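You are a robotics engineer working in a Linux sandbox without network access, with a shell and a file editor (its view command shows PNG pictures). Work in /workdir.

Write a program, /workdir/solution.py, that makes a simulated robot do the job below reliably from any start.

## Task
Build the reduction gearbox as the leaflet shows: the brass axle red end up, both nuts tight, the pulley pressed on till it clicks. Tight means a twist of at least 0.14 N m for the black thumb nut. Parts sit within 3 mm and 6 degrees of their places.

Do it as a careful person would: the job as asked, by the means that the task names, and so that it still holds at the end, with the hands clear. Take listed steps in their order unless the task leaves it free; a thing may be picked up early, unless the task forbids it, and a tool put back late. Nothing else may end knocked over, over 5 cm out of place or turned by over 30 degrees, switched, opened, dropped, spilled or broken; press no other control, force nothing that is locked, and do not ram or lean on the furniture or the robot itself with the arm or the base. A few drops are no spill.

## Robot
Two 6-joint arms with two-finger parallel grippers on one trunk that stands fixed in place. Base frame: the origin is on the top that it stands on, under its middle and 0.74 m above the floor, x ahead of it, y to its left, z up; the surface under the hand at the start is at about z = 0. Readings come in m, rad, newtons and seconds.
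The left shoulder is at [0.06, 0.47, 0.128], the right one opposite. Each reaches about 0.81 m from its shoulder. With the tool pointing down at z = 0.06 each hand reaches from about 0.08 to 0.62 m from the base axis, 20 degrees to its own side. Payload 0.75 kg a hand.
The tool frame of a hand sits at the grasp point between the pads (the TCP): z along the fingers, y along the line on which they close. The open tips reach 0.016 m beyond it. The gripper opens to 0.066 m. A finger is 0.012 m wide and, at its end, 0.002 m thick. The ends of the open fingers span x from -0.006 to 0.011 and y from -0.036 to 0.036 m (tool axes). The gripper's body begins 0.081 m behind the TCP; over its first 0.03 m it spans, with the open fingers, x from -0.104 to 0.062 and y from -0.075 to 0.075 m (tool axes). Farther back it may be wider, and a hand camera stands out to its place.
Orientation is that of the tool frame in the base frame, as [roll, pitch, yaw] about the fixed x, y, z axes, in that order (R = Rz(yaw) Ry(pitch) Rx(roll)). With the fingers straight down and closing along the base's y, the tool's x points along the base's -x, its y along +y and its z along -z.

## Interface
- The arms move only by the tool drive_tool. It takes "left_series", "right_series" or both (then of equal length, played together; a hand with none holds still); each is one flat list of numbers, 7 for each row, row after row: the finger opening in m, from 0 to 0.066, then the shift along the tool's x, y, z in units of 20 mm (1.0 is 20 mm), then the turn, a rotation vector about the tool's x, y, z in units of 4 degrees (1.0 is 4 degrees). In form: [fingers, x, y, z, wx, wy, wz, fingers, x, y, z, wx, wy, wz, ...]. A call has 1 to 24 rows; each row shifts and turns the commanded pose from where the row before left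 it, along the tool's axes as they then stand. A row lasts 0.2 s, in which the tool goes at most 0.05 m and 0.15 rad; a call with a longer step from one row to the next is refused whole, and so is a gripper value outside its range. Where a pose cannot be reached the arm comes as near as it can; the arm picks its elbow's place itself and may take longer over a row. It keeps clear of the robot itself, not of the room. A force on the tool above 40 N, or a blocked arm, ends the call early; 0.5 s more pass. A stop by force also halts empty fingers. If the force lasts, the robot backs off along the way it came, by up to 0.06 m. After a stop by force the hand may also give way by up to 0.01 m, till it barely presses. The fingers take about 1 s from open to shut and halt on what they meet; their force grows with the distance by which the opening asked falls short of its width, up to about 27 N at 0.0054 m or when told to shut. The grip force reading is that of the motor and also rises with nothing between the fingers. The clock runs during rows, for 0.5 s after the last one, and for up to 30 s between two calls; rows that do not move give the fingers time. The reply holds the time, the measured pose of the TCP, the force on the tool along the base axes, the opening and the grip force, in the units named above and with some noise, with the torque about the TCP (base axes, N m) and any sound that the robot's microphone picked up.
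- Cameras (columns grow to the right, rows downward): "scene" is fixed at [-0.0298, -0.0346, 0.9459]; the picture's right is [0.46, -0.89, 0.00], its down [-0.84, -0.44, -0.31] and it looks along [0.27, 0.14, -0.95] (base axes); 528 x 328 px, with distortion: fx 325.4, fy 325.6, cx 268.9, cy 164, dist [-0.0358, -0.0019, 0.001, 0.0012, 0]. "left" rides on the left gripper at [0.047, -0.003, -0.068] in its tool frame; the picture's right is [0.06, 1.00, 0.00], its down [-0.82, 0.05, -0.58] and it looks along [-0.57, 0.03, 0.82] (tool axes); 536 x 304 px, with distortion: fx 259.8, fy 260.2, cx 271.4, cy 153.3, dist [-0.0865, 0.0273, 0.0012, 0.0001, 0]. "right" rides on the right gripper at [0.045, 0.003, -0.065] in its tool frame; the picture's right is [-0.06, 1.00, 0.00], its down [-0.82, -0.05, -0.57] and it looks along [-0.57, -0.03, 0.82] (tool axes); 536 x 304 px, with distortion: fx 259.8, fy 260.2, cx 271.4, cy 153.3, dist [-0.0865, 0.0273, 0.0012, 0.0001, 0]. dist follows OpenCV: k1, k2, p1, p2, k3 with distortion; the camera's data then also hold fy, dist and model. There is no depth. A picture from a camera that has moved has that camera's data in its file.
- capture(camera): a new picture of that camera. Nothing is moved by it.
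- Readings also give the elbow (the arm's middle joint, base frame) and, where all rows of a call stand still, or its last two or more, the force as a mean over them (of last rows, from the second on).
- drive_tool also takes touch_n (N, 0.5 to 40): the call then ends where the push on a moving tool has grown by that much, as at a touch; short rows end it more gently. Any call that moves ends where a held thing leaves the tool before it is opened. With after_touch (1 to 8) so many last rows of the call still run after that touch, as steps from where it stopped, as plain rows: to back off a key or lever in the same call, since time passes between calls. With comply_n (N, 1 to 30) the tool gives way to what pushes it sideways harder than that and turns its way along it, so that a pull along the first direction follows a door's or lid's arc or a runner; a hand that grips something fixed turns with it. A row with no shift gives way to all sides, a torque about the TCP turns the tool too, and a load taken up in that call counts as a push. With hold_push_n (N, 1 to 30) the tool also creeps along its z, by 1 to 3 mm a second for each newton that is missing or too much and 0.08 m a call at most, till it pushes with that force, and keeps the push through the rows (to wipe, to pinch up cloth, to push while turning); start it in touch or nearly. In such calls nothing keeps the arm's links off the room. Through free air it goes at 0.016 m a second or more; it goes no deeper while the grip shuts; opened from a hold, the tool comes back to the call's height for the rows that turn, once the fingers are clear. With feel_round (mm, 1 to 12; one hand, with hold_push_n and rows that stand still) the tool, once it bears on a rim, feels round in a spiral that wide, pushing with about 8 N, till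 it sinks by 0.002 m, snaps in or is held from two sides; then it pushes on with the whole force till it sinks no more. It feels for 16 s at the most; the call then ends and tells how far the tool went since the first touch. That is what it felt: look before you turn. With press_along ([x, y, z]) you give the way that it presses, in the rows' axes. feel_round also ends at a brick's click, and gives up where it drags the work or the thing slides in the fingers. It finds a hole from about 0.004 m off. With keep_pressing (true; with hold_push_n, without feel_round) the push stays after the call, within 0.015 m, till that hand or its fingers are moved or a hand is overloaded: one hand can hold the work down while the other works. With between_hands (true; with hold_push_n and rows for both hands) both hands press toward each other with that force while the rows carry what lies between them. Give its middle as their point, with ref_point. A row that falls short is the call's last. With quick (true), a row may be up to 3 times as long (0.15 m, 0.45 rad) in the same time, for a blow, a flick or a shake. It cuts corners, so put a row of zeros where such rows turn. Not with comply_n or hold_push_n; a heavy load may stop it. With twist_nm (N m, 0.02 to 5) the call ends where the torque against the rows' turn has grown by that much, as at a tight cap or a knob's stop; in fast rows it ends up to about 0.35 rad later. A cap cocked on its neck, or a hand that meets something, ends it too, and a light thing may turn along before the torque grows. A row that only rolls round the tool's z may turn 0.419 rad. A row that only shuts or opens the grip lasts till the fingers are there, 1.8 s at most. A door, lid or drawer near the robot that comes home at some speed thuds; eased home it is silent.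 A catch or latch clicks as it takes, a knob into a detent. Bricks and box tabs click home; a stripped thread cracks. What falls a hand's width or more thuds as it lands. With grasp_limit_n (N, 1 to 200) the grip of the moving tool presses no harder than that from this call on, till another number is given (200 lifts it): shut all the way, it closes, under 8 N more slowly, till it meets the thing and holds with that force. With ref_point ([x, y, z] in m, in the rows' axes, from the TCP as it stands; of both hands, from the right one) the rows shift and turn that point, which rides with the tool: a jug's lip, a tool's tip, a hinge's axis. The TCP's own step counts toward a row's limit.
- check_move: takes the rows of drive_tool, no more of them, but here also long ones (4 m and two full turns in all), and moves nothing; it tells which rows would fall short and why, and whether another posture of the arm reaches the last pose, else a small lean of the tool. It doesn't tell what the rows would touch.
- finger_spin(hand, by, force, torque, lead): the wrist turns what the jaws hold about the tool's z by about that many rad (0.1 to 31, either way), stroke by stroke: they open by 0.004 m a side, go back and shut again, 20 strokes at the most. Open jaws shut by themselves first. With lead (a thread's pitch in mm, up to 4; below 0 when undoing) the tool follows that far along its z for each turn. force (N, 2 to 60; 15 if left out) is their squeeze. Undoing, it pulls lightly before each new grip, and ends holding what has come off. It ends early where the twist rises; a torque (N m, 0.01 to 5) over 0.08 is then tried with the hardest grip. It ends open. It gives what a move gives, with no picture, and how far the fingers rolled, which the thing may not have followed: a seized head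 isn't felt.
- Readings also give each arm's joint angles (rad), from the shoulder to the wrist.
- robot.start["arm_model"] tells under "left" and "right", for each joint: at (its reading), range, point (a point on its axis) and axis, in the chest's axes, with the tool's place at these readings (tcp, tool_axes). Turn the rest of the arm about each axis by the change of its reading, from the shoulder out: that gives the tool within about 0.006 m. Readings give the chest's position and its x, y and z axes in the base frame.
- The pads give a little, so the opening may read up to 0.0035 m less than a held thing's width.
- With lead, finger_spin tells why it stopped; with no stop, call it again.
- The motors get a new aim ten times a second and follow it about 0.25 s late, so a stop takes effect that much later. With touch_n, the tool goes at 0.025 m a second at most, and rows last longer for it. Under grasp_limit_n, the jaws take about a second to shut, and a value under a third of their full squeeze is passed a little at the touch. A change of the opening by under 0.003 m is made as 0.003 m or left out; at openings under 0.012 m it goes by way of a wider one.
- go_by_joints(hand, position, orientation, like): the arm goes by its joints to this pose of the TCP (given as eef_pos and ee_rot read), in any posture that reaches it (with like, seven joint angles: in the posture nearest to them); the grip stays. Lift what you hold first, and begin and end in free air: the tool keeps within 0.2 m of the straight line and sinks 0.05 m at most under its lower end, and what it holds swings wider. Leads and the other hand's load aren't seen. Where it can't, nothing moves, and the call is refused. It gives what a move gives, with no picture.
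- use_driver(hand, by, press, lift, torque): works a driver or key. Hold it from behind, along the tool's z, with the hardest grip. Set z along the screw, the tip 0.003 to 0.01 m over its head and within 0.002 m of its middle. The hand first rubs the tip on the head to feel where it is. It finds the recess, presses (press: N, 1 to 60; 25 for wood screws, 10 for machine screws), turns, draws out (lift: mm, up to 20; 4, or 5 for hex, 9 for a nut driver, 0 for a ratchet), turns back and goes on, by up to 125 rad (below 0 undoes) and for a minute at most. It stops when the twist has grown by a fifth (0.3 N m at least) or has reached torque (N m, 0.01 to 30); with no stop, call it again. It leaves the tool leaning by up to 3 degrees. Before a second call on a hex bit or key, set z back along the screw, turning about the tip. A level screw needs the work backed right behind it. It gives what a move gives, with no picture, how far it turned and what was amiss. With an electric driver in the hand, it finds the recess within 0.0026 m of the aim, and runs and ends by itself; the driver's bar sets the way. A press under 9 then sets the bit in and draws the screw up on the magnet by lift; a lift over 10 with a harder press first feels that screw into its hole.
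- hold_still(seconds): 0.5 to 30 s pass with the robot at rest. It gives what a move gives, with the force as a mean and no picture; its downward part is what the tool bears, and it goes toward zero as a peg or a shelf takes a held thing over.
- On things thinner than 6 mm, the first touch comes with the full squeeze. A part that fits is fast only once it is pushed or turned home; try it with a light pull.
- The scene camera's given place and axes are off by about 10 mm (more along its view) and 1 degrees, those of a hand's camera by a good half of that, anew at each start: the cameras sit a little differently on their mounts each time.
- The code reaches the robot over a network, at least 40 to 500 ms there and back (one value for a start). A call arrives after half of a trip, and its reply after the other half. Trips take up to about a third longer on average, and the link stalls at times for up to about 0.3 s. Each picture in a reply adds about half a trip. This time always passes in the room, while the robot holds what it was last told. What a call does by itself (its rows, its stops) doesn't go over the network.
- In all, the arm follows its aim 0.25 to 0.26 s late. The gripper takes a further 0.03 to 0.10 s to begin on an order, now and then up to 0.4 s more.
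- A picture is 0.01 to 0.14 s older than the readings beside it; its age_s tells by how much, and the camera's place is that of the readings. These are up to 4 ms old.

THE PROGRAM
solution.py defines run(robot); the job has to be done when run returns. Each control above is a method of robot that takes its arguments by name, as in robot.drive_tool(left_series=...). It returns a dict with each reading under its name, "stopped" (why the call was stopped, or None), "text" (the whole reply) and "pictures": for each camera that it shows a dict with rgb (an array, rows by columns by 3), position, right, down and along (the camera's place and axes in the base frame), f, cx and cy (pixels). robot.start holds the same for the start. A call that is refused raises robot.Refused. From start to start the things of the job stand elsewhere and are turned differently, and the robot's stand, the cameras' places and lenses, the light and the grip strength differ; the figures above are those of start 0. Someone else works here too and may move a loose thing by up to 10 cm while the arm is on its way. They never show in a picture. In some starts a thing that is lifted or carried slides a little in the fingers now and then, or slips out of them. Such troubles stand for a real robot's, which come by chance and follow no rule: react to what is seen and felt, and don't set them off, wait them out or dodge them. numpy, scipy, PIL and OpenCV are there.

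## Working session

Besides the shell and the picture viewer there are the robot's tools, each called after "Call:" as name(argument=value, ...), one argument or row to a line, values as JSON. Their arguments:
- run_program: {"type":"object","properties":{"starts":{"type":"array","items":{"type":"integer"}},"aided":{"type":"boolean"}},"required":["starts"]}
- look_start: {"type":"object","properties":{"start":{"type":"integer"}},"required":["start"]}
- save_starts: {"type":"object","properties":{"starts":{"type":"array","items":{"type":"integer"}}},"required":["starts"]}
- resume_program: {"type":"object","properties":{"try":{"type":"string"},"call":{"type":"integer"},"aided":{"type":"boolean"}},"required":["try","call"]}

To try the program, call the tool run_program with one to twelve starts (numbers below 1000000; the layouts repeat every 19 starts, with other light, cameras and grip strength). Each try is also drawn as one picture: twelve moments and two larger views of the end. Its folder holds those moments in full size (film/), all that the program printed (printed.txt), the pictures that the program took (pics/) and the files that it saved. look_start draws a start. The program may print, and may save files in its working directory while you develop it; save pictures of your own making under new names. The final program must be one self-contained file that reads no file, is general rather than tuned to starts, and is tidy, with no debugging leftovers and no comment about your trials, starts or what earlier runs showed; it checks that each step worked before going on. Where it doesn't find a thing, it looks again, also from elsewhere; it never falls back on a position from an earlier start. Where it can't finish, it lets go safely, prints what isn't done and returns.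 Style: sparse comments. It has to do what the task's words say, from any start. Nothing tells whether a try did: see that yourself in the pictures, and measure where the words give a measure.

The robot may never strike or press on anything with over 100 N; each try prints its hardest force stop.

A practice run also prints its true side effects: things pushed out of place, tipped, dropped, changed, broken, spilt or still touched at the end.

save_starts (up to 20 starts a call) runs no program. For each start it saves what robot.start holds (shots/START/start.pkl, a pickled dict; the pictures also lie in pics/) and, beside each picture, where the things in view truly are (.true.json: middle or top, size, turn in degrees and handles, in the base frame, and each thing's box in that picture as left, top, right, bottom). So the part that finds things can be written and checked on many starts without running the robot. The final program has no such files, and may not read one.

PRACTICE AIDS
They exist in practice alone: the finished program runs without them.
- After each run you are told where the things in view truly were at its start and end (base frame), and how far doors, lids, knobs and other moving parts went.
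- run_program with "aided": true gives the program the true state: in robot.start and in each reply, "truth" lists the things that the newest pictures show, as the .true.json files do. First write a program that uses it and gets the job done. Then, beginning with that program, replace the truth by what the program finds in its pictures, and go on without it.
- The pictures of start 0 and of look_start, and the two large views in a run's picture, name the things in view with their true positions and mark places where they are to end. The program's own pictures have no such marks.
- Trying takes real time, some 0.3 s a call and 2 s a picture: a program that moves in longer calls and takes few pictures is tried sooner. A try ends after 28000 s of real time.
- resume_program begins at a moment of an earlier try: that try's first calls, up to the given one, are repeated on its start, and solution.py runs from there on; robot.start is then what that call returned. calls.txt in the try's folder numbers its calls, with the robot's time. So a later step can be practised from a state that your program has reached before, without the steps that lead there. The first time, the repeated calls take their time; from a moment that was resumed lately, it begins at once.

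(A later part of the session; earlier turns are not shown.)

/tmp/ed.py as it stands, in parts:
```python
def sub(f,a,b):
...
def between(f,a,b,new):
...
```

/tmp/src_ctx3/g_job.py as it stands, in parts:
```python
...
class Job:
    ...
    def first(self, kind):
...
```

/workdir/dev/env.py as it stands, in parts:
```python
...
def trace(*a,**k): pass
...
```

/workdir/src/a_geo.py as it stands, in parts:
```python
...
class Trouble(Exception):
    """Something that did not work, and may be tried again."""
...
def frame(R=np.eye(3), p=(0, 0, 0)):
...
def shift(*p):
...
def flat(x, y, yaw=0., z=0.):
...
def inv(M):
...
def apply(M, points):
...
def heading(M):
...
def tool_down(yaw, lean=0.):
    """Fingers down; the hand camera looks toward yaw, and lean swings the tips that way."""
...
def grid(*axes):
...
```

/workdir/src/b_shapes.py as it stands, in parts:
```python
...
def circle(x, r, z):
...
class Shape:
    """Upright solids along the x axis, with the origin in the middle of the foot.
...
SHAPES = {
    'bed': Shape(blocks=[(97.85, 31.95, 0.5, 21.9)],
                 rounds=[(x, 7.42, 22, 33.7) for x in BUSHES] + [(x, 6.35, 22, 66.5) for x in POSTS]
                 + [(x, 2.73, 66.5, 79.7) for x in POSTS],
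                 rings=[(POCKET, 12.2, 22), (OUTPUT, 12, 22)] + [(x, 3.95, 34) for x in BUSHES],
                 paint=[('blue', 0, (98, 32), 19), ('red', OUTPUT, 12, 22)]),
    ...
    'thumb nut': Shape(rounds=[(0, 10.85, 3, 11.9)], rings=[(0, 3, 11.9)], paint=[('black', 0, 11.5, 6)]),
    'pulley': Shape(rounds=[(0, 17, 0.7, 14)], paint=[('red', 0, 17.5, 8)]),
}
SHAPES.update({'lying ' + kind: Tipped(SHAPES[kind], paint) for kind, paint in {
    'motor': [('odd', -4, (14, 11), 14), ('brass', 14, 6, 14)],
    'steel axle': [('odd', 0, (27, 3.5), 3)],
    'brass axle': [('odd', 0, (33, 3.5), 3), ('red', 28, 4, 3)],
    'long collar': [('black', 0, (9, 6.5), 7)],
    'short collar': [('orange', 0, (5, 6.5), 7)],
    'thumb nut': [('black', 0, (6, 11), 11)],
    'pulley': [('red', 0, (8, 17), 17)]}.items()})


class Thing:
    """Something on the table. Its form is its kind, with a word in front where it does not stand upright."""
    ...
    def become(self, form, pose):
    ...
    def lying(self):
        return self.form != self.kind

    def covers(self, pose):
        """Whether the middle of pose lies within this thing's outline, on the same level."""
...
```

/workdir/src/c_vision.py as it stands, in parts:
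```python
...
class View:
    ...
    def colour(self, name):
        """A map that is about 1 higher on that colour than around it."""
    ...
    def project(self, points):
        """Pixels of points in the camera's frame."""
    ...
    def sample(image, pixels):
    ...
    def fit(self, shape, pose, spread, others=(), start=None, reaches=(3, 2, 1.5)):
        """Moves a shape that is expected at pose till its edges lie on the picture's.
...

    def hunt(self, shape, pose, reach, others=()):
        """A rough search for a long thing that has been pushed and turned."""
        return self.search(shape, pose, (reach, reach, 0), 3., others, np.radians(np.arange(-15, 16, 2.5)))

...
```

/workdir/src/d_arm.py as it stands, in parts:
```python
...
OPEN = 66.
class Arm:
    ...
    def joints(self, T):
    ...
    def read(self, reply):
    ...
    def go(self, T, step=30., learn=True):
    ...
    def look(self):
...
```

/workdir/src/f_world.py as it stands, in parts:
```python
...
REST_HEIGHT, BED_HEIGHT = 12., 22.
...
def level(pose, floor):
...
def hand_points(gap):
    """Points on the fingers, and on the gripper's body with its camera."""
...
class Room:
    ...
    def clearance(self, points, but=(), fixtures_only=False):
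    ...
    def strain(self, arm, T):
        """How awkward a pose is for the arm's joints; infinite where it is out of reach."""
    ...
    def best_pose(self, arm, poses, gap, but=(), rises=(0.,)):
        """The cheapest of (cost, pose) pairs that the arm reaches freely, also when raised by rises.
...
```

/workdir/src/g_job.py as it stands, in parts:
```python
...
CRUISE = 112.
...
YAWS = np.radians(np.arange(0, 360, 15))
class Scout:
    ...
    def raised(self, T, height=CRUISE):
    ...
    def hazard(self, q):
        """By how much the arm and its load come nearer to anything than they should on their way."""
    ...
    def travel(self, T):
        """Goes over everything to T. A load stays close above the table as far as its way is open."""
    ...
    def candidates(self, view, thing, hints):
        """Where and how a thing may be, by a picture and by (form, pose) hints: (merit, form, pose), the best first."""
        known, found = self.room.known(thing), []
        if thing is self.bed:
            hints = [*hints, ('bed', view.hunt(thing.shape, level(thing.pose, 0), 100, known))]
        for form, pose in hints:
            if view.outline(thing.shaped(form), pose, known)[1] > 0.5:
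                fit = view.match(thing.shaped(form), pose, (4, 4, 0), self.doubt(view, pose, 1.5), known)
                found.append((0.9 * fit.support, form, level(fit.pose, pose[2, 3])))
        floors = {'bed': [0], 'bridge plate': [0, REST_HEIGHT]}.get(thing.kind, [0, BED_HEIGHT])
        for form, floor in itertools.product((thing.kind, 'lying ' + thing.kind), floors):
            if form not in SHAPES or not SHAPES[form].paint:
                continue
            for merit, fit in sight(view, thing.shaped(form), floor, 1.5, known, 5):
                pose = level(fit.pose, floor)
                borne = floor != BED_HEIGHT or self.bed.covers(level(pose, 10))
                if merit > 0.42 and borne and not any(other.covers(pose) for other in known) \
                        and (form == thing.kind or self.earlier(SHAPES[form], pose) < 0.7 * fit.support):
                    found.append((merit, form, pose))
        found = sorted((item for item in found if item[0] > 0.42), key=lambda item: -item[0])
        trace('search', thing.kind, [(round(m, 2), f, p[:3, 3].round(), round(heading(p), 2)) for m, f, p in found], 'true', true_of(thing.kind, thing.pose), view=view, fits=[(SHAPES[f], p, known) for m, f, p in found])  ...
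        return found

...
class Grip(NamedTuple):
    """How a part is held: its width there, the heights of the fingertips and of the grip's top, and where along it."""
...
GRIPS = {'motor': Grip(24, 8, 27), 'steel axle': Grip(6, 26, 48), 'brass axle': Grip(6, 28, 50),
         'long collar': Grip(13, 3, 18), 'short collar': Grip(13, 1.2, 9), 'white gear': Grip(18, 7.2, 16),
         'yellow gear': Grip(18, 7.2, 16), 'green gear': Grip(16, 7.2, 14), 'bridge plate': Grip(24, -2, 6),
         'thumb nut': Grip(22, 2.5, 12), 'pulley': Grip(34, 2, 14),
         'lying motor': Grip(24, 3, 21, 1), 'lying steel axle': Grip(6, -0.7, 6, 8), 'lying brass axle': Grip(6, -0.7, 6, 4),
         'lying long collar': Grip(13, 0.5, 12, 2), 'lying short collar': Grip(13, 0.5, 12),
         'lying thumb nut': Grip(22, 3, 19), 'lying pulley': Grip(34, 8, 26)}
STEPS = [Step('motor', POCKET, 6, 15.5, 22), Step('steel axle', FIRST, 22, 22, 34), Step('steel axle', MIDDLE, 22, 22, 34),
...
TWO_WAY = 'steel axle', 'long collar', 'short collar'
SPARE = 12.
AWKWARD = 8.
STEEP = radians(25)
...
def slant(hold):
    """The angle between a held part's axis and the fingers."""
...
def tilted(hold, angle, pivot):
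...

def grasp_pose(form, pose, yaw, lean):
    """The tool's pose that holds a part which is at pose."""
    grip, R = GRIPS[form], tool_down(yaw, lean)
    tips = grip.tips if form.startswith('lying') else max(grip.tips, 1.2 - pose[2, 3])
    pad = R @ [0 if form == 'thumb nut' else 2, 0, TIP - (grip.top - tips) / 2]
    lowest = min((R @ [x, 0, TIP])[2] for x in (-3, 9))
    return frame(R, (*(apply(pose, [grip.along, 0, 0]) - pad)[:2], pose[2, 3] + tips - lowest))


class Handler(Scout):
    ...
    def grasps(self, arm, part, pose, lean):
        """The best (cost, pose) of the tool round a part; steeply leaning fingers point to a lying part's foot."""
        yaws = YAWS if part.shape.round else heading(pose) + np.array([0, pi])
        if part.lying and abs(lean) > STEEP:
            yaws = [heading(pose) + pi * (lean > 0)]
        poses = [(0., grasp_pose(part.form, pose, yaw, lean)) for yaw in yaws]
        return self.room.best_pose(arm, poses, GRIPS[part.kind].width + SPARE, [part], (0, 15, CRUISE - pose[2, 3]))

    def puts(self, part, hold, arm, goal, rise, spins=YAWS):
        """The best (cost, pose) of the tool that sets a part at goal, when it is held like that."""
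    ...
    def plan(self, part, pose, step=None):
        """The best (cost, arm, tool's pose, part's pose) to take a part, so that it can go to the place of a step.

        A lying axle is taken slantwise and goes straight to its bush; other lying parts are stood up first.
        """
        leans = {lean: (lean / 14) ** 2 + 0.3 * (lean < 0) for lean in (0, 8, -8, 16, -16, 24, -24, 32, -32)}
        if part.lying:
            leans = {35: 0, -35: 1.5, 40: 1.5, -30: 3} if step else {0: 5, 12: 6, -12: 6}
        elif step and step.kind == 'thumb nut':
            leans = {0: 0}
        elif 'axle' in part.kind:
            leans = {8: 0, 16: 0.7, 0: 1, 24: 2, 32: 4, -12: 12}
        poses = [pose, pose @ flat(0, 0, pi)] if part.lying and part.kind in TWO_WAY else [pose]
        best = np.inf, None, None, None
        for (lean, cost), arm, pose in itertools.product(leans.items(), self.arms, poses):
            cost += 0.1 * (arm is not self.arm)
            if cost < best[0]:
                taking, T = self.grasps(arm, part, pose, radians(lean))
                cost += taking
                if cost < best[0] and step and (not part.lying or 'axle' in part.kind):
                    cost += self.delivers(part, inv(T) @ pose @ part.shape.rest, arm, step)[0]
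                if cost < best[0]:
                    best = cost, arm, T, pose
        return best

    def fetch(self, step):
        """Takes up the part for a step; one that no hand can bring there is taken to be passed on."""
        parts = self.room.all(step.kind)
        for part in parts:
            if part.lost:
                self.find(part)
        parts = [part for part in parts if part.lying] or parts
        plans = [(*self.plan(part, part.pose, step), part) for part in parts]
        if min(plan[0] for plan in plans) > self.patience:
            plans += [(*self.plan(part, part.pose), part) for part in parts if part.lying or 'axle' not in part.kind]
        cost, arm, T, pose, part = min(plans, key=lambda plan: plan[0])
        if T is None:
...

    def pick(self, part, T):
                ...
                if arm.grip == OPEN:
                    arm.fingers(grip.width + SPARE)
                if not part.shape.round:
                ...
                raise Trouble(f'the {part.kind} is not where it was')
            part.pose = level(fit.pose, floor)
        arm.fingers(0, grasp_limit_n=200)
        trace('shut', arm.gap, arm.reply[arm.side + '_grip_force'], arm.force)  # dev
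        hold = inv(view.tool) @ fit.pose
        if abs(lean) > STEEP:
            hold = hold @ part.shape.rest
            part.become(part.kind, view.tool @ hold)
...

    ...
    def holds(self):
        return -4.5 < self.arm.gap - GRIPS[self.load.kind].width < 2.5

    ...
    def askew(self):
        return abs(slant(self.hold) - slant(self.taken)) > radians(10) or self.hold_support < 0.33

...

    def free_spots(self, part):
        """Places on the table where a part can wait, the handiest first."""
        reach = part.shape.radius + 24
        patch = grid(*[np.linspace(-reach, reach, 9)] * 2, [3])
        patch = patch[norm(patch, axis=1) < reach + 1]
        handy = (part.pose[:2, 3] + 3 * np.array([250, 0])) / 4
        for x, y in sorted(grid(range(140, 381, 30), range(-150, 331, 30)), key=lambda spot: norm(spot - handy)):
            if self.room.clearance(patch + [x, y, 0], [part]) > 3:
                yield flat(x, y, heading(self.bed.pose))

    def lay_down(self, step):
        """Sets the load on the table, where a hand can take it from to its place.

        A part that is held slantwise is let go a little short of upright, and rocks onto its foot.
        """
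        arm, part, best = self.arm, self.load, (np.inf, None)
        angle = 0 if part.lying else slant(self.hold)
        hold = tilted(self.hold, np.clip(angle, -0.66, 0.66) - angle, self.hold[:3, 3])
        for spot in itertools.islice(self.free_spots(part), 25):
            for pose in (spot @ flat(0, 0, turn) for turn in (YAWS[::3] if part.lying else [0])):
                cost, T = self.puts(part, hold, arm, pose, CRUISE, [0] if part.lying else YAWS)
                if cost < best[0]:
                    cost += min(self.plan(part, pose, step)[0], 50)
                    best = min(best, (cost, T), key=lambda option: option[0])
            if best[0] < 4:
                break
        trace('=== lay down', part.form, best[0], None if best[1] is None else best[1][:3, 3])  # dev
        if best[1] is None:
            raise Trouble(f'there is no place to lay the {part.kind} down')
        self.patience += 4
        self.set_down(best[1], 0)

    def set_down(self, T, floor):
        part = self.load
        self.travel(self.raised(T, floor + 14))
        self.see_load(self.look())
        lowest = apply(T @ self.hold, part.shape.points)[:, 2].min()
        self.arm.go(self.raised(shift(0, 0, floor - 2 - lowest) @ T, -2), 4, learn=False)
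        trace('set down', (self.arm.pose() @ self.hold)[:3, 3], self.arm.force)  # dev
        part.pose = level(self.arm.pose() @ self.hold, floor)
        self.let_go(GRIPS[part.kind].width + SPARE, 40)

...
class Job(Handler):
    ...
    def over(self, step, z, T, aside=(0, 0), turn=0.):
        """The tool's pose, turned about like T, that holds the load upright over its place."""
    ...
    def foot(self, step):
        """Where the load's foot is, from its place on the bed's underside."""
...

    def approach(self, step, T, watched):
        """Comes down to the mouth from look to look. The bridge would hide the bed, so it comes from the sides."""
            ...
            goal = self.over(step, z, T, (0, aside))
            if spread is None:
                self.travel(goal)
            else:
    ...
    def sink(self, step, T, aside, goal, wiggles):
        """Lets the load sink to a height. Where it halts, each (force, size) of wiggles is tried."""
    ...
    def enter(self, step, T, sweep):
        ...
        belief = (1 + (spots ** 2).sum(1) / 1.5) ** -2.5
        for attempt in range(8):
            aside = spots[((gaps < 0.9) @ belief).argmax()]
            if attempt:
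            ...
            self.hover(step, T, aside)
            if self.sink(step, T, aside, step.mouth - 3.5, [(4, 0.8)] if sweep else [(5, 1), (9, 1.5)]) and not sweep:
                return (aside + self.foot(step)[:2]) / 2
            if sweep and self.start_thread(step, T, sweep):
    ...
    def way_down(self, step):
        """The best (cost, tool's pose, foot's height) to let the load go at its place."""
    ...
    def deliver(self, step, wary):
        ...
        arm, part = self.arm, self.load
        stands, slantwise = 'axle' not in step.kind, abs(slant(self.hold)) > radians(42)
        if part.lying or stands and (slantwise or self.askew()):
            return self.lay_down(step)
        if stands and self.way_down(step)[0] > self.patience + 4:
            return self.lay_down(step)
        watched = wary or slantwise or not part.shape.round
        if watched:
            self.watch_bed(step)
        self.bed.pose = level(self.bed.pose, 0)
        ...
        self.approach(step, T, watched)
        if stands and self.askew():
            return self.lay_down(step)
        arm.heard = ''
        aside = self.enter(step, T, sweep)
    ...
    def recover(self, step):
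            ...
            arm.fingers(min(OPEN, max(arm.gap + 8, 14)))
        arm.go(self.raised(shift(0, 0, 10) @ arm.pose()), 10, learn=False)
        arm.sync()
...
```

```bash
cd /workdir; cat > /tmp/e2.py <<'E'
exec(open('/workdir/dev/ed.py').read())
V='/workdir/src/c_vision.py'; W='/workdir/src/f_world.py'; A='/workdir/src/d_arm.py'; B='/workdir/src/b_shapes.py'
sub(B,"""paint=[('red', 0, 17.5, 8)]),
}""","""paint=[('red', 0, 17.5, 8)]),
    'upturned white gear': Shape(teeth=(36, 10, 16), cores=[(0, 8.5, 0, 10)], rings=[(0, 3.17, 16)],
                                 paint=[('pale', 0, 21, 16), ('dark', 0, 4, 16)]),
    'upturned yellow gear': Shape(teeth=(40, 10, 16), cores=[(0, 8.5, 0, 10)], rings=[(0, 3.17, 16)],
                                  paint=[('yellow', 0, 24, 14)]),
    'upturned green gear': Shape(teeth=(44, 8, 14), cores=[(0, 8, 0, 8)], rings=[(0, 3.17, 14)],
                                 paint=[('green', 0, 26.5, 12)]),
    'upturned thumb nut': Shape(rounds=[(0, 10.85, 0.1, 9), (0, 7.9, 9, 11.9)]),
    'upturned pulley': Shape(rounds=[(0, 17, 0.7, 14)], rings=[(0, 3, 14)]),
}""")
sub(B,"""    'pulley': [('red', 0, (8, 17), 17)]}.items()})
""","""    'pulley': [('red', 0, (8, 17), 17)]}.items()})
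# What tells an underside: a colour, a radius where it is and one where it is not.
UNDERSIDES = {'thumb nut': ('brass', 5.7, 9.7), 'pulley': ('black', 1.2, 9)}
""")
sub(B,"""        return self.form != self.kind
""","""        return self.form.startswith('lying')

    @property
    def upturned(self):
        return self.form.startswith('upturned')
""")
sub(V,"    def hunt(self",'''    def shows_underside(self, kind, pose):
        """Whether the top of a part that is thought to be at pose looks like its underside."""
        if kind not in UNDERSIDES or (self.eye - pose[:3, 3]) @ pose[:3, 2] < 0.5 * norm(self.eye - pose[:3, 3]):
            return False
        colour, *radii = UNDERSIDES[kind]
        rings = [apply(inv(self.camera) @ pose, circle(0, radius, SHAPES[kind].height)[None, :, :3]) for radius in radii]
        inner, outer = (np.median(self.sample(self.colour(colour), self.project(ring))) for ring in rings)
        trace('  underside', inner - outer) if inner - outer > 0.15 else None  # dev
        return inner - outer > 0.4

    def hunt(self''')
sub(G,"itertools.product((thing.kind, 'lying ' + thing.kind), floors)","itertools.product([way + thing.kind for way in ('', 'lying ', 'upturned ')], floors)")
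sub(G,"                borne = floor != BED_HEIGHT or self.bed.covers(level(pose, 10))\n","                borne = self.bed.covers(level(pose, 10)) if floor == BED_HEIGHT else pose[0, 3] < self.room.leaflet\n")
sub(G,"""'lying pulley': Grip(34, 8, 26)}""","""'lying pulley': Grip(34, 8, 26),
         'upturned white gear': Grip(45.6, 5, 20), 'upturned yellow gear': Grip(50.4, 5, 20),
         'upturned green gear': Grip(55.2, 3, 18), 'upturned thumb nut': Grip(22, 0.5, 9), 'upturned pulley': Grip(34, 1, 14)}""")
s=open(G).read()
s=s.replace("GRIPS[part.kind].width + SPARE","opening(part)").replace("arm.fingers(grip.width + SPARE)","arm.fingers(opening(part))").replace("GRIPS[self.load.kind].width","GRIPS[self.load.form].width")
open(G,'w').write(s)
sub(G,"def grasp_pose(form",'''def opening(part):
    return min(OPEN, GRIPS[part.form].width + 12)


def grasp_pose(form''')
sub(G,"SPARE = 12.\n","")
sub(G,"""        elif step and step.kind == 'thumb nut':
""","""        elif part.upturned:
            leans, step = {-40: 0, -35: 1.5, 40: 3, 35: 4}, None
        elif step and step.kind == 'thumb nut':
""")
sub(G,"parts = [part for part in parts if part.lying] or parts","parts = [part for part in parts if part.form != part.kind] or parts")
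sub(G,"""            part.pose = level(fit.pose, floor)
        arm.fingers(0, grasp_limit_n=200)""","""            part.pose = level(fit.pose, floor)
            if rise != 0 and not part.upturned and view.shows_underside(part.kind, fit.pose @ part.shape.rest):
                part.become(part.form if part.lying else 'upturned ' + part.kind, part.pose @ flat(0, 0, pi))
                raise Trouble(f'the {part.kind} is the wrong way round')
        arm.fingers(0, grasp_limit_n=200)""")
sub(G,"""        if abs(lean) > STEEP:
            hold = hold @""","""        if part.lying and abs(lean) > STEEP:
            hold = hold @""")
sub(G,"""        return abs(slant(self.hold) - slant(self.taken)) > radians(10) or""","""        most = radians(10 if self.load.shape.round else 25)
        return abs(slant(self.hold) - slant(self.taken)) > most or""")
between(G,"    def free_spots(self","    def set_down(self",'''    def free_spots(self, part):
        """Places where a part can wait, the handiest first."""
        if part.kind == 'bridge plate':
            yield level(part.home, REST_HEIGHT)
        reach = part.shape.radius + 24
        patch = grid(*[np.linspace(-reach, reach, 9)] * 2, [3])
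        patch = patch[norm(patch, axis=1) < reach + 1]
        handy = (part.pose[:2, 3] + 3 * np.array([250, 0])) / 4
        for x, y in sorted(grid(range(140, 411, 30), range(-180, 391, 30)), key=lambda spot: norm(spot - handy)):
            if self.room.clearance(patch + [x, y, 0], [part]) > 3:
                yield flat(x, y, heading(self.bed.pose))

    def lay_down(self, step):
        """Sets the load down where a hand can take it from to its place, and tells whether there was such a spot.

        A part that is held slantwise is let go a little short of upright, and rocks onto its foot.
        """
        arm, part, best = self.arm, self.load, (np.inf, None, 0)
        if part.upturned:
            return self.tip_over()
        angle = 0 if part.lying else slant(self.hold)
        hold = tilted(self.hold, np.clip(angle, -0.66, 0.66) - angle, self.hold[:3, 3])
        for spot in itertools.islice(self.free_spots(part), 25):
            for pose in (spot @ flat(0, 0, turn) for turn in (YAWS[::3] if part.lying else [0])):
                cost, T = self.puts(part, hold, arm, pose, CRUISE, [0] if part.lying else YAWS)
                if cost < best[0]:
                    cost += min(self.plan(part, pose, step)[0], 50)
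                    best = min(best, (cost, T, spot[2, 3]), key=lambda option: option[0])
            if best[0] < 4:
                break
        trace('=== lay down', part.form, best[0], None if best[1] is None else best[1][:3, 3])  # dev
        if best[1] is None:
            return False
        self.patience += 4
        self.set_down(*best[1:])
        return True

    def tip_over(self):
        """Sets an upturned load on its rim. A gear cannot stand so; it is turned on till it topples onto its foot."""
        part, best = self.load, (np.inf, None)
        topples = 'gear' in part.kind
        lean = slant(self.hold) + np.copysign(radians(112 if topples else 85), -slant(self.hold))
        for spot in itertools.islice(self.free_spots(part), 40):
            poses = [frame(R, spot[:3, 3] - R @ self.hold[:3, 3]) for R in (tool_down(yaw, lean) for yaw in YAWS)]
            poses = [(0., self.lowered(T, 0)) for T in poses]
            best = min(best, self.room.best_pose(self.arm, poses, opening(part), [part], (0, 15, CRUISE)),
                       key=lambda option: option[0])
            if best[0] < 4:
                break
        trace('=== tip over', part.form, np.degrees(lean), best[0], None if best[1] is None else (best[1][:3, 3], self.arm.joints(best[1])))  # dev
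        if best[1] is None:
            return False
        pose = best[1] @ self.hold
        self.set_down(best[1], 0)
        middle = apply(pose, [0, 0, part.shape.height / 2])
        part.become(part.kind if topples else 'lying ' + part.kind, flat(*middle[:2], atan2(-pose[1, 2], -pose[0, 2])))
        part.lost = topples
        return True

    def lowered(self, T, floor):
        """T at the height where the load rests on floor, or the gripper's body is just clear of it."""
        load = apply(T @ self.hold, self.load.shape.points)[:, 2].min()
        fingers, body = (apply(T, points)[:, 2].min() for points in hand_points(round(opening(self.load))))
        return shift(0, 0, -min(load - floor, fingers, body - 10)) @ T

''')
between(G,"        lowest = apply(T @ self.hold","        trace('set down'","""        self.arm.go(shift(0, 0, -2) @ self.lowered(T, floor), 4, learn=False)
""")
between(G,"    def approach(self","            if spread is None:\n                self.travel(goal)",'''    def beside_post(self, step, T, way):
        """A pose of the held bridge from which one of the posts is in view."""
        poses = [self.over(step, step.mouth + 20, T, way * np.array(aside))
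                 for aside in ((75, 40), (75, -40), (55, 45), (55, -45), (25, 45), (25, -45), (0, 45))]
        return min(poses, key=lambda pose: self.hazard(self.arm.joints(pose)) + max(6, self.room.strain(self.arm, pose)))

    def approach(self, step, T, watched):
        """Comes down to the mouth from look to look. The bridge would hide the bed, so it comes from the sides."""
        spread = None
        for station, z in enumerate((max(100, step.mouth + 35), step.mouth + 16, step.mouth + 6)):
            goal = self.over(step, z, T)
            if station < 2 and not self.load.shape.round:
                goal = self.beside_post(step, T, 1 - 2 * station)
''')
sub(G,"""            if self.sink(step, T, aside, step.mouth - 3.5, [(4, 0.8)] if sweep else [(5, 1), (9, 1.5)]) and not sweep:
""","""            if self.sink(step, T, aside, step.mouth - bite, wiggles) and not sweep:
""")
sub(G,"""        for attempt in range(8):
            aside = spots""","""        bite, wiggles = 3.5, [(4, 0.8)] if sweep else [(5, 1), (9, 1.5)]
        if not self.load.shape.round:
            bite, wiggles = 8.5, [(5, 1), (6, 1.5), (7, 2)]
        for attempt in range(8):
            aside = spots""")
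between(G,"        stands, slantwise = ","        watched = wary or",'''        stands, slantwise = 'axle' not in step.kind, abs(slant(self.hold)) > radians(42)
        if part.form != part.kind or stands and slantwise:
            if not self.lay_down(step):
                raise Trouble(f'there is no place to lay the {part.kind} down')
            return
        if stands and (self.askew() or self.way_down(step)[0] > self.patience + 4) and self.lay_down(step):
            return
''')
sub(G,"""        if stands and self.askew():
            return self.lay_down(step)
""","""        if stands and self.askew() and self.lay_down(step):
            return
""")
sub(G,"arm.go(self.raised(shift(0, 0, 10) @ arm.pose()), 10, learn=False)","arm.go(self.raised(shift(0, 0, 10 * (arm.pose()[2, 3] < 180)) @ arm.pose()), 10, learn=False)")
E
python /tmp/e2.py && ./build.sh && grep -n "SPARE\|\.lying" src/*.py | cut -c1-170; python - <<'E'
exec(open('/workdir/dev/env.py').read())
T=tool_down(0.3,radians(-40)); print(np.degrees(slant(inv(frame(T)))))
E
ls runs/033_start32/ck_05* runs/033_start29/ck_05[01]*
```

```text
2203 solution.py
src/g_job.py:343:        if part.lying and abs(lean) > STEEP:
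src/g_job.py:362:        if part.lying:
src/g_job.py:370:        poses = [pose, pose @ flat(0, 0, pi)] if part.lying and part.kind in TWO_WAY else [pose]
src/g_job.py:377:                if cost < best[0] and step and (not part.lying or 'axle' in part.kind):
src/g_job.py:392:            plans += [(*self.plan(part, part.pose), part) for part in parts if part.lying or 'axle' not in part.kind]
src/g_job.py:418:            if fit.support < (0.18 if part.lying and 'axle' in part.kind else 0.33):
src/g_job.py:423:                part.become(part.form if part.lying else 'upturned ' + part.kind, part.pose @ flat(0, 0, pi))
src/g_job.py:428:        if part.lying and abs(lean) > STEEP:
src/g_job.py:440:        axis = hold[:3, 0 if part.lying else 2]
src/g_job.py:501:        angle = 0 if part.lying else slant(self.hold)
src/g_job.py:504:            for pose in (spot @ flat(0, 0, turn) for turn in (YAWS[::3] if part.lying else [0])):
src/g_job.py:505:                cost, T = self.puts(part, hold, arm, pose, CRUISE, [0] if part.lying else YAWS)
-40.0
runs/033_start29/ck_0513_step.pkl
runs/033_start32/ck_0534_step.pkl
runs/033_start32/ck_0550_step.pkl
runs/033_start32/ck_0554_recovered.pkl
```

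```bash
cd /workdir && ls && cat build.sh && wc -l src/*.py && ls runs | tail -8
```

```text
__pycache__
build.sh
dev
pics
runs
shots
solution.py
src
start0
#!/bin/bash
# build.sh final | build.sh [try call [extra.py]]
cd /workdir
if [ "$1" = final ]; then cat src/*.py | grep -v '# dev$' > solution.py
else cat src/*.py dev/log.py $3 > solution.py; [ -n "$2" ] && echo "RESUME=('$1',$2)" >> solution.py; fi
python -m py_compile solution.py && wc -l solution.py
    91 src/a_geo.py
   204 src/b_shapes.py
   333 src/c_vision.py
   261 src/d_arm.py
    52 src/e_calib.py
   179 src/f_world.py
  1005 src/g_job.py
  2125 total
033_start22
033_start29
033_start32
033_start33
033_start34
033_start35
033_start36
033_start37
```

```bash
cd /workdir && sed -n 1,420p src/g_job.py
```

```text
# ---------------------------------------------------------------- moving and looking

CRUISE = 112.
PARKED = 210, 0, 0, 220
YAWS = np.radians(np.arange(0, 360, 15))


class Scout:
    """Moves the hands about the table and finds the things on it."""

    def __init__(self, robot):
        self.robot = robot
        self.arms = [Arm(robot, side) for side in ('right', 'left')]
        self.room = Room(self.arms)
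        self.views = []
        self.bed = self.load = self.hold = None

    def move(self, T, step=30.):
        self.follow(self.arm.line(T, step))

    def follow(self, path, learn=True):
        if not self.arm.track(path, learn):
            raise Trouble(f'the {self.arm.side} hand was stopped: {self.arm.reply["stopped"]}')

    def bulk(self, T):
        """Points on the hand and on its load."""
        load = [apply(self.hold, self.load.shape.points)] if self.load else []
        return apply(T, np.vstack([*hand_points(round(self.arm.gap)), *load]))

    def raised(self, T, height=CRUISE):
        return shift(0, 0, max(0, height - self.bulk(T)[:, 2].min())) @ T

    def hazard(self, q):
        """By how much the arm and its load come nearer to anything than they should on their way."""
        T = self.arm.pose(q)
        points = self.bulk(T)
        margins = self.room.margins(self.arm, T, round(self.arm.gap), [self.load])
        return max(0, 12 - min(self.room.clearance(points, [self.load]), points[:, 2].min()), -margins.min(),
                   5 * (T[2, 3] < 125 and self.arm.cramped(T)))

    def travel(self, T):
        """Goes over everything to T. A load stays close above the table as far as its way is open."""
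        arm = self.arm
        if self.load and self.bulk(arm.pose())[:, 2].min() < 60:
            path = arm.line(frame(T[:3, :3], (*T[:2, 3], arm.pose()[2, 3])), 25)
            free = list(itertools.takewhile(lambda q: not self.hazard(q), path))
            if len(free) > 2 or len(free) == len(path):
                self.follow(free)
            if len(free) == len(path):
                return self.move(T, 20)
        start, end = self.raised(arm.pose()), self.raised(T)
        if start[2, 3] > arm.pose()[2, 3] + 5:
            self.move(start, 20)
        best = np.inf, None
        for bow in range(0, 200, 30):
            path = arm.line(end, 35, bow=bow)
            best = min(best, (sum(self.hazard(q) ** 2 for q in path[:-1]) + bow / 3, path), key=lambda route: route[0])
            if best[0] <= bow / 3 + 10:
                break
        trace('  route', bow, best[0], self.hazard(best[1][-1])) if bow or self.hazard(best[1][-1]) else None  # dev
        self.follow(best[1])
        if end[2, 3] > T[2, 3]:
            self.move(T, 20)

    def settle(self, T, tolerance):
        """Brings the fingertips close to their place at T."""
        arm, tips = self.arm, np.array([0, 0, TIP])
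        self.move(T, 10)
        for attempt in range(4):
            miss = apply(arm.pose(), tips) - apply(T, tips)
            if norm(miss * [1, 1, 0.5]) < tolerance or norm(arm.force) > 12 or attempt == 3:
                break
            self.follow([arm.finely(T, tips, 1.5)], learn=norm(miss) < 6 and apply(T, tips)[2] > 2)
        trace('settled', attempt, miss, self.arm.force)  # dev
        if norm(miss) > tolerance + 6 or norm(arm.force) > 12:
            raise Trouble(f'the {arm.side} hand does not get to its place')

    def park(self):
        self.travel(self.arm.polar(*PARKED))

    def use(self, arm):
        if arm is not self.arm:
            self.park()
            self.arm = arm

    def look(self):
        view = self.arm.look()
        if self.load:
            self.load.pose = view.tool @ self.hold
        return view

    def lookout(self, arm, point, distance, yaws, lean, aheads):
        """The best (cost, pose) for a look at a point that lies so far beyond the hand and to its camera's side."""
        poses = []
        for yaw, tried, ahead in itertools.product(yaws, (-25, -15, -5, 5, 15), aheads):
            R = tool_down(yaw, radians(tried))
            poses.append((abs(tried - lean) / 10 + abs(ahead - aheads[0]) / 50 + abs(wrap(yaw - yaws[0], pi)),
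                          frame(R, point - R @ [ahead, 0, distance])))
        return self.room.best_pose(arm, poses, round(arm.gap), [self.load])

    def look_at(self, point, distance, yaws, lean=0., aheads=(-20,), arms=(), limit=30.):
        """A picture of a point by the handiest of these arms, or None where it is out of reach."""
        cost, T, arm = min(((*self.lookout(arm, point, distance, yaws, lean, aheads), arm) for arm in arms or [self.arm]),
                           key=lambda option: option[0] + 2 * (option[2] is not self.arm))
        if cost > limit:
            return None
        self.use(arm)
        self.travel(self.raised(T) if self.load else T)
        return self.look()

    @staticmethod
    def doubt(view, pose, times):
        return ON_TABLE + own_axes(view.arm.wobble(view.q), pose) * times ** 2

    # ------------------------------------------------------------ the survey

    def sweep(self, arms, height):
        for arm in arms:
            for spot in SURVEY:
                self.use(arm)
                try:
                    self.travel(arm.polar(*spot, height))
                except Trouble:
                    continue
                yield self.look()

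    def survey(self):
        """Calibrates both arms and their cameras, and maps the table."""
        for self.arm in self.arms[::-1]:
            self.arm.sync()
            self.arm.mount = View(self.robot.start['pictures'][self.arm.side], self.arm).fit_mount()[0]
            self.move(self.arm.polar(*PARKED), 40)
        for height in (200, 245):
            self.views += self.sweep(self.arms, height)
            sightings = self.make_map()
            if all(len(self.room.all(kind)) == count for kind, count in LOOSE.items()):
                break
        if not self.room.all('rack'):
            raise Impasse('the bed, the bridge plate or the rack was not found')
        bridge, rack = self.room.all('bridge plate') + self.room.all('rack')
        self.room.furnish(bridge)
        axles = {x: Thing(kind, rack.pose @ shift(x, 0, 4)) for x, kind in SLOTS.items()}
        self.room.things += axles.values()
        for arm in self.arms[::-1]:
            self.use(arm)
            target = min(self.bed, bridge, key=lambda thing: norm(thing.pose[:3, 3] - arm.shoulder) - 60 * (thing is self.bed))
            sightings += self.circle_round(target.pose[:3, 3])
        self.calibrate(sightings)
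        for x, axle in axles.items():
            axle.pose = axle.home = rack.pose @ shift(x, 0, 4)
        for kind, count in LOOSE.items():
            for _ in range(count - len(self.room.all(kind))):
                self.room.things.append(Thing(kind, self.bed.pose))
                self.room.things[-1].lost = True
        for arm in self.arms: trace('calib', arm.side, np.degrees(arm.errors), untwist(arm.offset) * [1, 1, 1, 57, 57, 57])  # dev
        for thing in self.room.things: trace('  found', thing.kind, thing.pose[:2, 3], sum(s[1] is thing for s in sightings))  # dev

    def calibrate(self, sightings):
        calibrate(sightings)
        for view in self.views:
            view.prepare()

    def make_map(self):
        for arm in self.arms:
            own = [view.fit_mount() for view in self.views[::2] if view.arm is arm]
            twists = [untwist(mount @ inv(arm.mount)) for mount, fit in own if fit.support > 0.85]
            arm.mount = twist(np.median(twists or [np.zeros(6)], 0)) @ arm.mount
        for view in self.views:
            view.prepare()
        beds, bridges = gather(self.views, 'bed', 0, 8, 0.6), gather(self.views, 'bridge plate', REST_HEIGHT, 8, 0.6)
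        if not beds or not bridges:
            return []
        self.bed = beds[0][0]
        self.room.things, sightings = [self.bed, bridges[0][0]], beds[0][1] + bridges[0][1]
        self.calibrate(sightings)
        for kind, count in LOOSE.items():
            for thing, seen in gather(self.views, kind, 0, 1.5, 0.5, self.room.things)[:count]:
                self.room.things.append(thing)
                sightings += seen
        self.calibrate(sightings)
        return sightings

    def circle_round(self, point):
        """Looks at a place with the wrist turned several ways."""
        outward, sightings = atan2(*(point - self.arm.shoulder)[1::-1]), []
        for turn, lean in ((-130, -10), (-70, 5), (0, 15), (70, -15), (130, 0)):
            try:
                view = self.look_at(point, 140, [outward + radians(turn)], lean, (20, -15, 55), limit=8)
            except Trouble:
                continue
            for thing in self.room.things if view else []:
                others = self.room.near(thing)
                if thing.shape.paint and norm(thing.pose[:3, 3] - view.eye) < 350 \
                        and view.outline(thing.shape, thing.pose, others)[1] > (0.9 if thing.shape.round else 0.4):
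                    fit = view.match(thing.shape, thing.pose, (7, 7, 0), self.doubt(view, thing.pose, 5), others)
                    if fit.support > 0.6:
                        sightings.append((view, thing, fit))
        return sightings

    # ------------------------------------------------------------ things that are gone from their places

    def find(self, thing):
        """Looks for a thing round the place where it was last seen, and then all over the table."""
        arms = [self.arm] if self.load else sorted(self.arms, key=lambda arm: arm is not self.arm)
        hints = [(thing.kind, thing.home)] if 'axle' in thing.kind else []
        for height in (190, 150):
            tried = []
            nearby = (self.look_at(thing.pose[:3, 3] + [x, y, 0], height, YAWS[::2] + pi / 2 * bool(y), arms=arms)
                      for x, y in ((0, 0), (-70, 0), (70, 0), (0, -70), (0, 70)))
            for view in filter(None, itertools.chain(nearby, self.sweep(arms, height + 10))):
                for _, form, pose in self.candidates(view, thing, hints)[:2]:
                    if all(apart(pose, other) > 12 for other in tried):
                        tried.append(pose)
                        if self.examine(thing, form, pose, arms):
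                            return
        raise Impasse(f'the {thing.kind} was not found')

    def candidates(self, view, thing, hints):
        """Where and how a thing may be, by a picture and by (form, pose) hints: (merit, form, pose), the best first."""
        known, found = self.room.known(thing), []
        if thing is self.bed:
            hints = [*hints, ('bed', view.hunt(thing.shape, level(thing.pose, 0), 100, known))]
        for form, pose in hints:
            if view.outline(thing.shaped(form), pose, known)[1] > 0.5:
                fit = view.match(thing.shaped(form), pose, (4, 4, 0), self.doubt(view, pose, 1.5), known)
                found.append((0.9 * fit.support, form, level(fit.pose, pose[2, 3])))
        floors = {'bed': [0], 'bridge plate': [0, REST_HEIGHT]}.get(thing.kind, [0, BED_HEIGHT])
        for form, floor in itertools.product([way + thing.kind for way in ('', 'lying ', 'upturned ')], floors):
            if form not in SHAPES or not SHAPES[form].paint:
                continue
            for merit, fit in sight(view, thing.shaped(form), floor, 1.5, known, 5):
                pose = level(fit.pose, floor)
                borne = self.bed.covers(level(pose, 10)) if floor == BED_HEIGHT else pose[0, 3] < self.room.leaflet
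                if merit > 0.42 and borne and not any(other.covers(pose) for other in known) \
                        and (form == thing.kind or self.earlier(SHAPES[form], pose) < 0.7 * fit.support):
                    found.append((merit, form, pose))
        found = sorted((item for item in found if item[0] > 0.42), key=lambda item: -item[0])
        trace('search', thing.kind, [(round(m, 2), f, p[:3, 3].round(), round(heading(p), 2)) for m, f, p in found], 'true', true_of(thing.kind, thing.pose), view=view, fits=[(SHAPES[f], p, known) for m, f, p in found])  # dev
        return found

    def earlier(self, shape, pose):
        """How well a shape fits that place in the survey's pictures, from before anything was dropped."""
        views = sorted((view for view in self.views if view.outline(shape, pose, ())[1] > 0.8),
                       key=lambda view: norm(view.eye - pose[:3, 3]))
        return np.median([view.match(shape, pose, (3, 3, 0), self.doubt(view, pose, 1.5)).support
                          for view in views[:3]] or [0])

    def examine(self, thing, form, place, arms):
        """Takes close looks at a place from several sides; the thing is there if two of them agree."""
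        seen, pairs = [], []
        for turn in (pi / 2, pi / 4, 0):
            view = self.look_at(place[:3, 3], 110 + thing.shape.radius / 2, YAWS[::2] + heading(place) + turn, arms=arms)
            new = self.candidates(view, thing, [(form, place)]) if view else []
            pairs += [(a[0] + b[0], *max(a, b, key=lambda item: item[0])[1:]) for a in new for b in seen
                      if a[1] == b[1] and norm(a[2][:3, 3] - b[2][:3, 3]) < 6]
            seen += new
            if any(merit > 1.4 for merit, _, _ in pairs) or not seen and turn < pi / 2:
                break
        if pairs:
            thing.become(*max(pairs, key=lambda pair: pair[0])[1:])
        return bool(pairs)


# ---------------------------------------------------------------- taking and laying down

class Grip(NamedTuple):
    """How a part is held: its width there, the heights of the fingertips and of the grip's top, and where along it."""
    width: float
    tips: float
    top: float
    along: float = 0.


class Step(NamedTuple):
    """A part's place along the bed, and its foot's height when seated, when let go and when it first meets the bed."""
    kind: str
    x: float
    seat: float
    low: float
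    mouth: float


GRIPS = {'motor': Grip(24, 8, 27), 'steel axle': Grip(6, 26, 48), 'brass axle': Grip(6, 28, 50),
         'long collar': Grip(13, 3, 18), 'short collar': Grip(13, 1.2, 9), 'white gear': Grip(18, 7.2, 16),
         'yellow gear': Grip(18, 7.2, 16), 'green gear': Grip(16, 7.2, 14), 'bridge plate': Grip(24, -2, 6),
         'thumb nut': Grip(22, 2.5, 12), 'pulley': Grip(34, 2, 14),
         'lying motor': Grip(24, 3, 21, 1), 'lying steel axle': Grip(6, -0.7, 6, 8), 'lying brass axle': Grip(6, -0.7, 6, 4),
         'lying long collar': Grip(13, 0.5, 12, 2), 'lying short collar': Grip(13, 0.5, 12),
         'lying thumb nut': Grip(22, 3, 19), 'lying pulley': Grip(34, 8, 26),
         'upturned white gear': Grip(45.6, 5, 20), 'upturned yellow gear': Grip(50.4, 5, 20),
         'upturned green gear': Grip(55.2, 3, 18), 'upturned thumb nut': Grip(22, 0.5, 9), 'upturned pulley': Grip(34, 1, 14)}
STEPS = [Step('motor', POCKET, 6, 15.5, 22), Step('steel axle', FIRST, 22, 22, 34), Step('steel axle', MIDDLE, 22, 22, 34),
         Step('brass axle', OUTPUT, 22, 22, 34), Step('long collar', OUTPUT, 34, 34, 88),
         Step('short collar', MIDDLE, 34, 34, 76), Step('white gear', FIRST, 34, 34, 76),
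         Step('yellow gear', MIDDLE, 43, 43, 76), Step('green gear', OUTPUT, 52, 52, 88), Step('bridge plate', 0, 67, 67, 88),
         Step('thumb nut', POSTS[0], 73, 78, 81), Step('thumb nut', POSTS[1], 73, 78, 81), Step('pulley', OUTPUT, 77, 77, 88)]
TWO_WAY = 'steel axle', 'long collar', 'short collar'
AWKWARD = 8.
STEEP = radians(25)


def attitude(T):
    """The yaw and lean of a tool that points about downward."""
    return atan2(T[1, 1], T[0, 1]) - pi / 2, atan2(-T[2, 0], -T[2, 2])


def slant(hold):
    """The angle between a held part's axis and the fingers."""
    return atan2(-hold[0, 2], -hold[2, 2])


def tilted(hold, angle, pivot):
    return shift(*pivot) @ frame(rot(0, angle, 0)) @ inv(shift(*pivot)) @ hold


def opening(part):
    return min(OPEN, GRIPS[part.form].width + 12)


def grasp_pose(form, pose, yaw, lean):
    """The tool's pose that holds a part which is at pose."""
    grip, R = GRIPS[form], tool_down(yaw, lean)
    tips = grip.tips if form.startswith('lying') else max(grip.tips, 1.2 - pose[2, 3])
    pad = R @ [0 if form == 'thumb nut' else 2, 0, TIP - (grip.top - tips) / 2]
    lowest = min((R @ [x, 0, TIP])[2] for x in (-3, 9))
    return frame(R, (*(apply(pose, [grip.along, 0, 0]) - pad)[:2], pose[2, 3] + tips - lowest))


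class Handler(Scout):
    """Takes parts up, watches them in the fingers and lays them down."""

    def __init__(self, robot):
        super().__init__(robot)
        self.taken = self.hold_spread = self.hold_support = None
        self.patience = AWKWARD

    def grasps(self, arm, part, pose, lean):
        """The best (cost, pose) of the tool round a part; steeply leaning fingers point to a lying part's foot."""
        yaws = YAWS if part.shape.round else heading(pose) + np.array([0, pi])
        if part.lying and abs(lean) > STEEP:
            yaws = [heading(pose) + pi * (lean > 0)]
        poses = [(0., grasp_pose(part.form, pose, yaw, lean)) for yaw in yaws]
        return self.room.best_pose(arm, poses, opening(part), [part], (0, 15, CRUISE - pose[2, 3]))

    def puts(self, part, hold, arm, goal, rise, spins=YAWS):
        """The best (cost, pose) of the tool that sets a part at goal, when it is held like that."""
        poses = [(0., goal @ flat(0, 0, spin) @ inv(hold)) for spin in (spins if SHAPES[part.kind].round else [0])]
        return self.room.best_pose(arm, poses, opening(part), [part], (0, 15, rise))

    def delivers(self, part, hold, arm, step):
        return self.puts(part, hold, arm, self.bed.pose @ shift(step.x, 0, step.low), step.mouth - step.low + 45)

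    def plan(self, part, pose, step=None):
        """The best (cost, arm, tool's pose, part's pose) to take a part, so that it can go to the place of a step.

        A lying axle is taken slantwise and goes straight to its bush; other lying parts are stood up first.
        """
        leans = {lean: (lean / 14) ** 2 + 0.3 * (lean < 0) for lean in (0, 8, -8, 16, -16, 24, -24, 32, -32)}
        if part.lying:
            leans = {35: 0, -35: 1.5, 40: 1.5, -30: 3} if step else {0: 5, 12: 6, -12: 6}
        elif part.upturned:
            leans, step = {-40: 0, -35: 1.5, 40: 3, 35: 4}, None
        elif step and step.kind == 'thumb nut':
            leans = {0: 0}
        elif 'axle' in part.kind:
            leans = {8: 0, 16: 0.7, 0: 1, 24: 2, 32: 4, -12: 12}
        poses = [pose, pose @ flat(0, 0, pi)] if part.lying and part.kind in TWO_WAY else [pose]
        best = np.inf, None, None, None
        for (lean, cost), arm, pose in itertools.product(leans.items(), self.arms, poses):
            cost += 0.1 * (arm is not self.arm)
            if cost < best[0]:
                taking, T = self.grasps(arm, part, pose, radians(lean))
                cost += taking
                if cost < best[0] and step and (not part.lying or 'axle' in part.kind):
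                    cost += self.delivers(part, inv(T) @ pose @ part.shape.rest, arm, step)[0]
                if cost < best[0]:
                    best = cost, arm, T, pose
        return best

    def fetch(self, step):
        """Takes up the part for a step; one that no hand can bring there is taken to be passed on."""
        parts = self.room.all(step.kind)
        for part in parts:
            if part.lost:
                self.find(part)
        parts = [part for part in parts if part.form != part.kind] or parts
        plans = [(*self.plan(part, part.pose, step), part) for part in parts]
        if min(plan[0] for plan in plans) > self.patience:
            plans += [(*self.plan(part, part.pose), part) for part in parts if part.lying or 'axle' not in part.kind]
        cost, arm, T, pose, part = min(plans, key=lambda plan: plan[0])
        if T is None:
            part.lost = True
            raise Trouble(f'the {step.kind} is out of reach')
        trace('=== plan', step, part.form, cost, arm.side, 'lean', np.degrees(attitude(T)[1]), arm.joints(T))  # dev
        part.pose = pose
        self.use(arm)
        self.pick(part, T)

    def pick(self, part, T):
        arm, grip, floor = self.arm, GRIPS[part.form], part.pose[2, 3]
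        (yaw, lean), others = attitude(T), self.room.near(part)
        backed = T @ shift(0, 0, -max(50, (CRUISE + TIP - T[2, 3]) / cos(lean)))
        self.travel(min(backed, self.raised(T), key=lambda pose: self.hazard(arm.joints(pose))))
        for rise in (None, part.shape.height - grip.tips + 10, 5, 0):
            if rise is not None:
                if arm.grip == OPEN:
                    arm.fingers(opening(part))
                if not part.shape.round:
                    yaw += wrap(heading(part.pose) - yaw, pi)
                self.settle(shift(0, 0, rise) @ grasp_pose(part.form, part.pose, yaw, lean), 3 if rise else 1)
            view = self.look()
            reach = 6 if rise is None or rise > 5 else 2.5
            fit = view.match(part.shape, part.pose, (reach, reach, 0), self.doubt(view, part.pose, 1.5), others)
            trace('sees', part.form, fit.support, fit.seen, untwist(inv(part.pose) @ fit.pose) * [1, 1, 1, 57, 57, 57], 'in tool', (inv(view.tool) @ fit.pose)[:3, 3], 'true', true_of(part.kind, fit.pose), view=view, fits=[(part.shape, fit.pose, others)])  # dev
            if fit.support < (0.18 if part.lying and 'axle' in part.kind else 0.33):
                part.lost = True
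                raise Trouble(f'the {part.kind} is not where it was')
```

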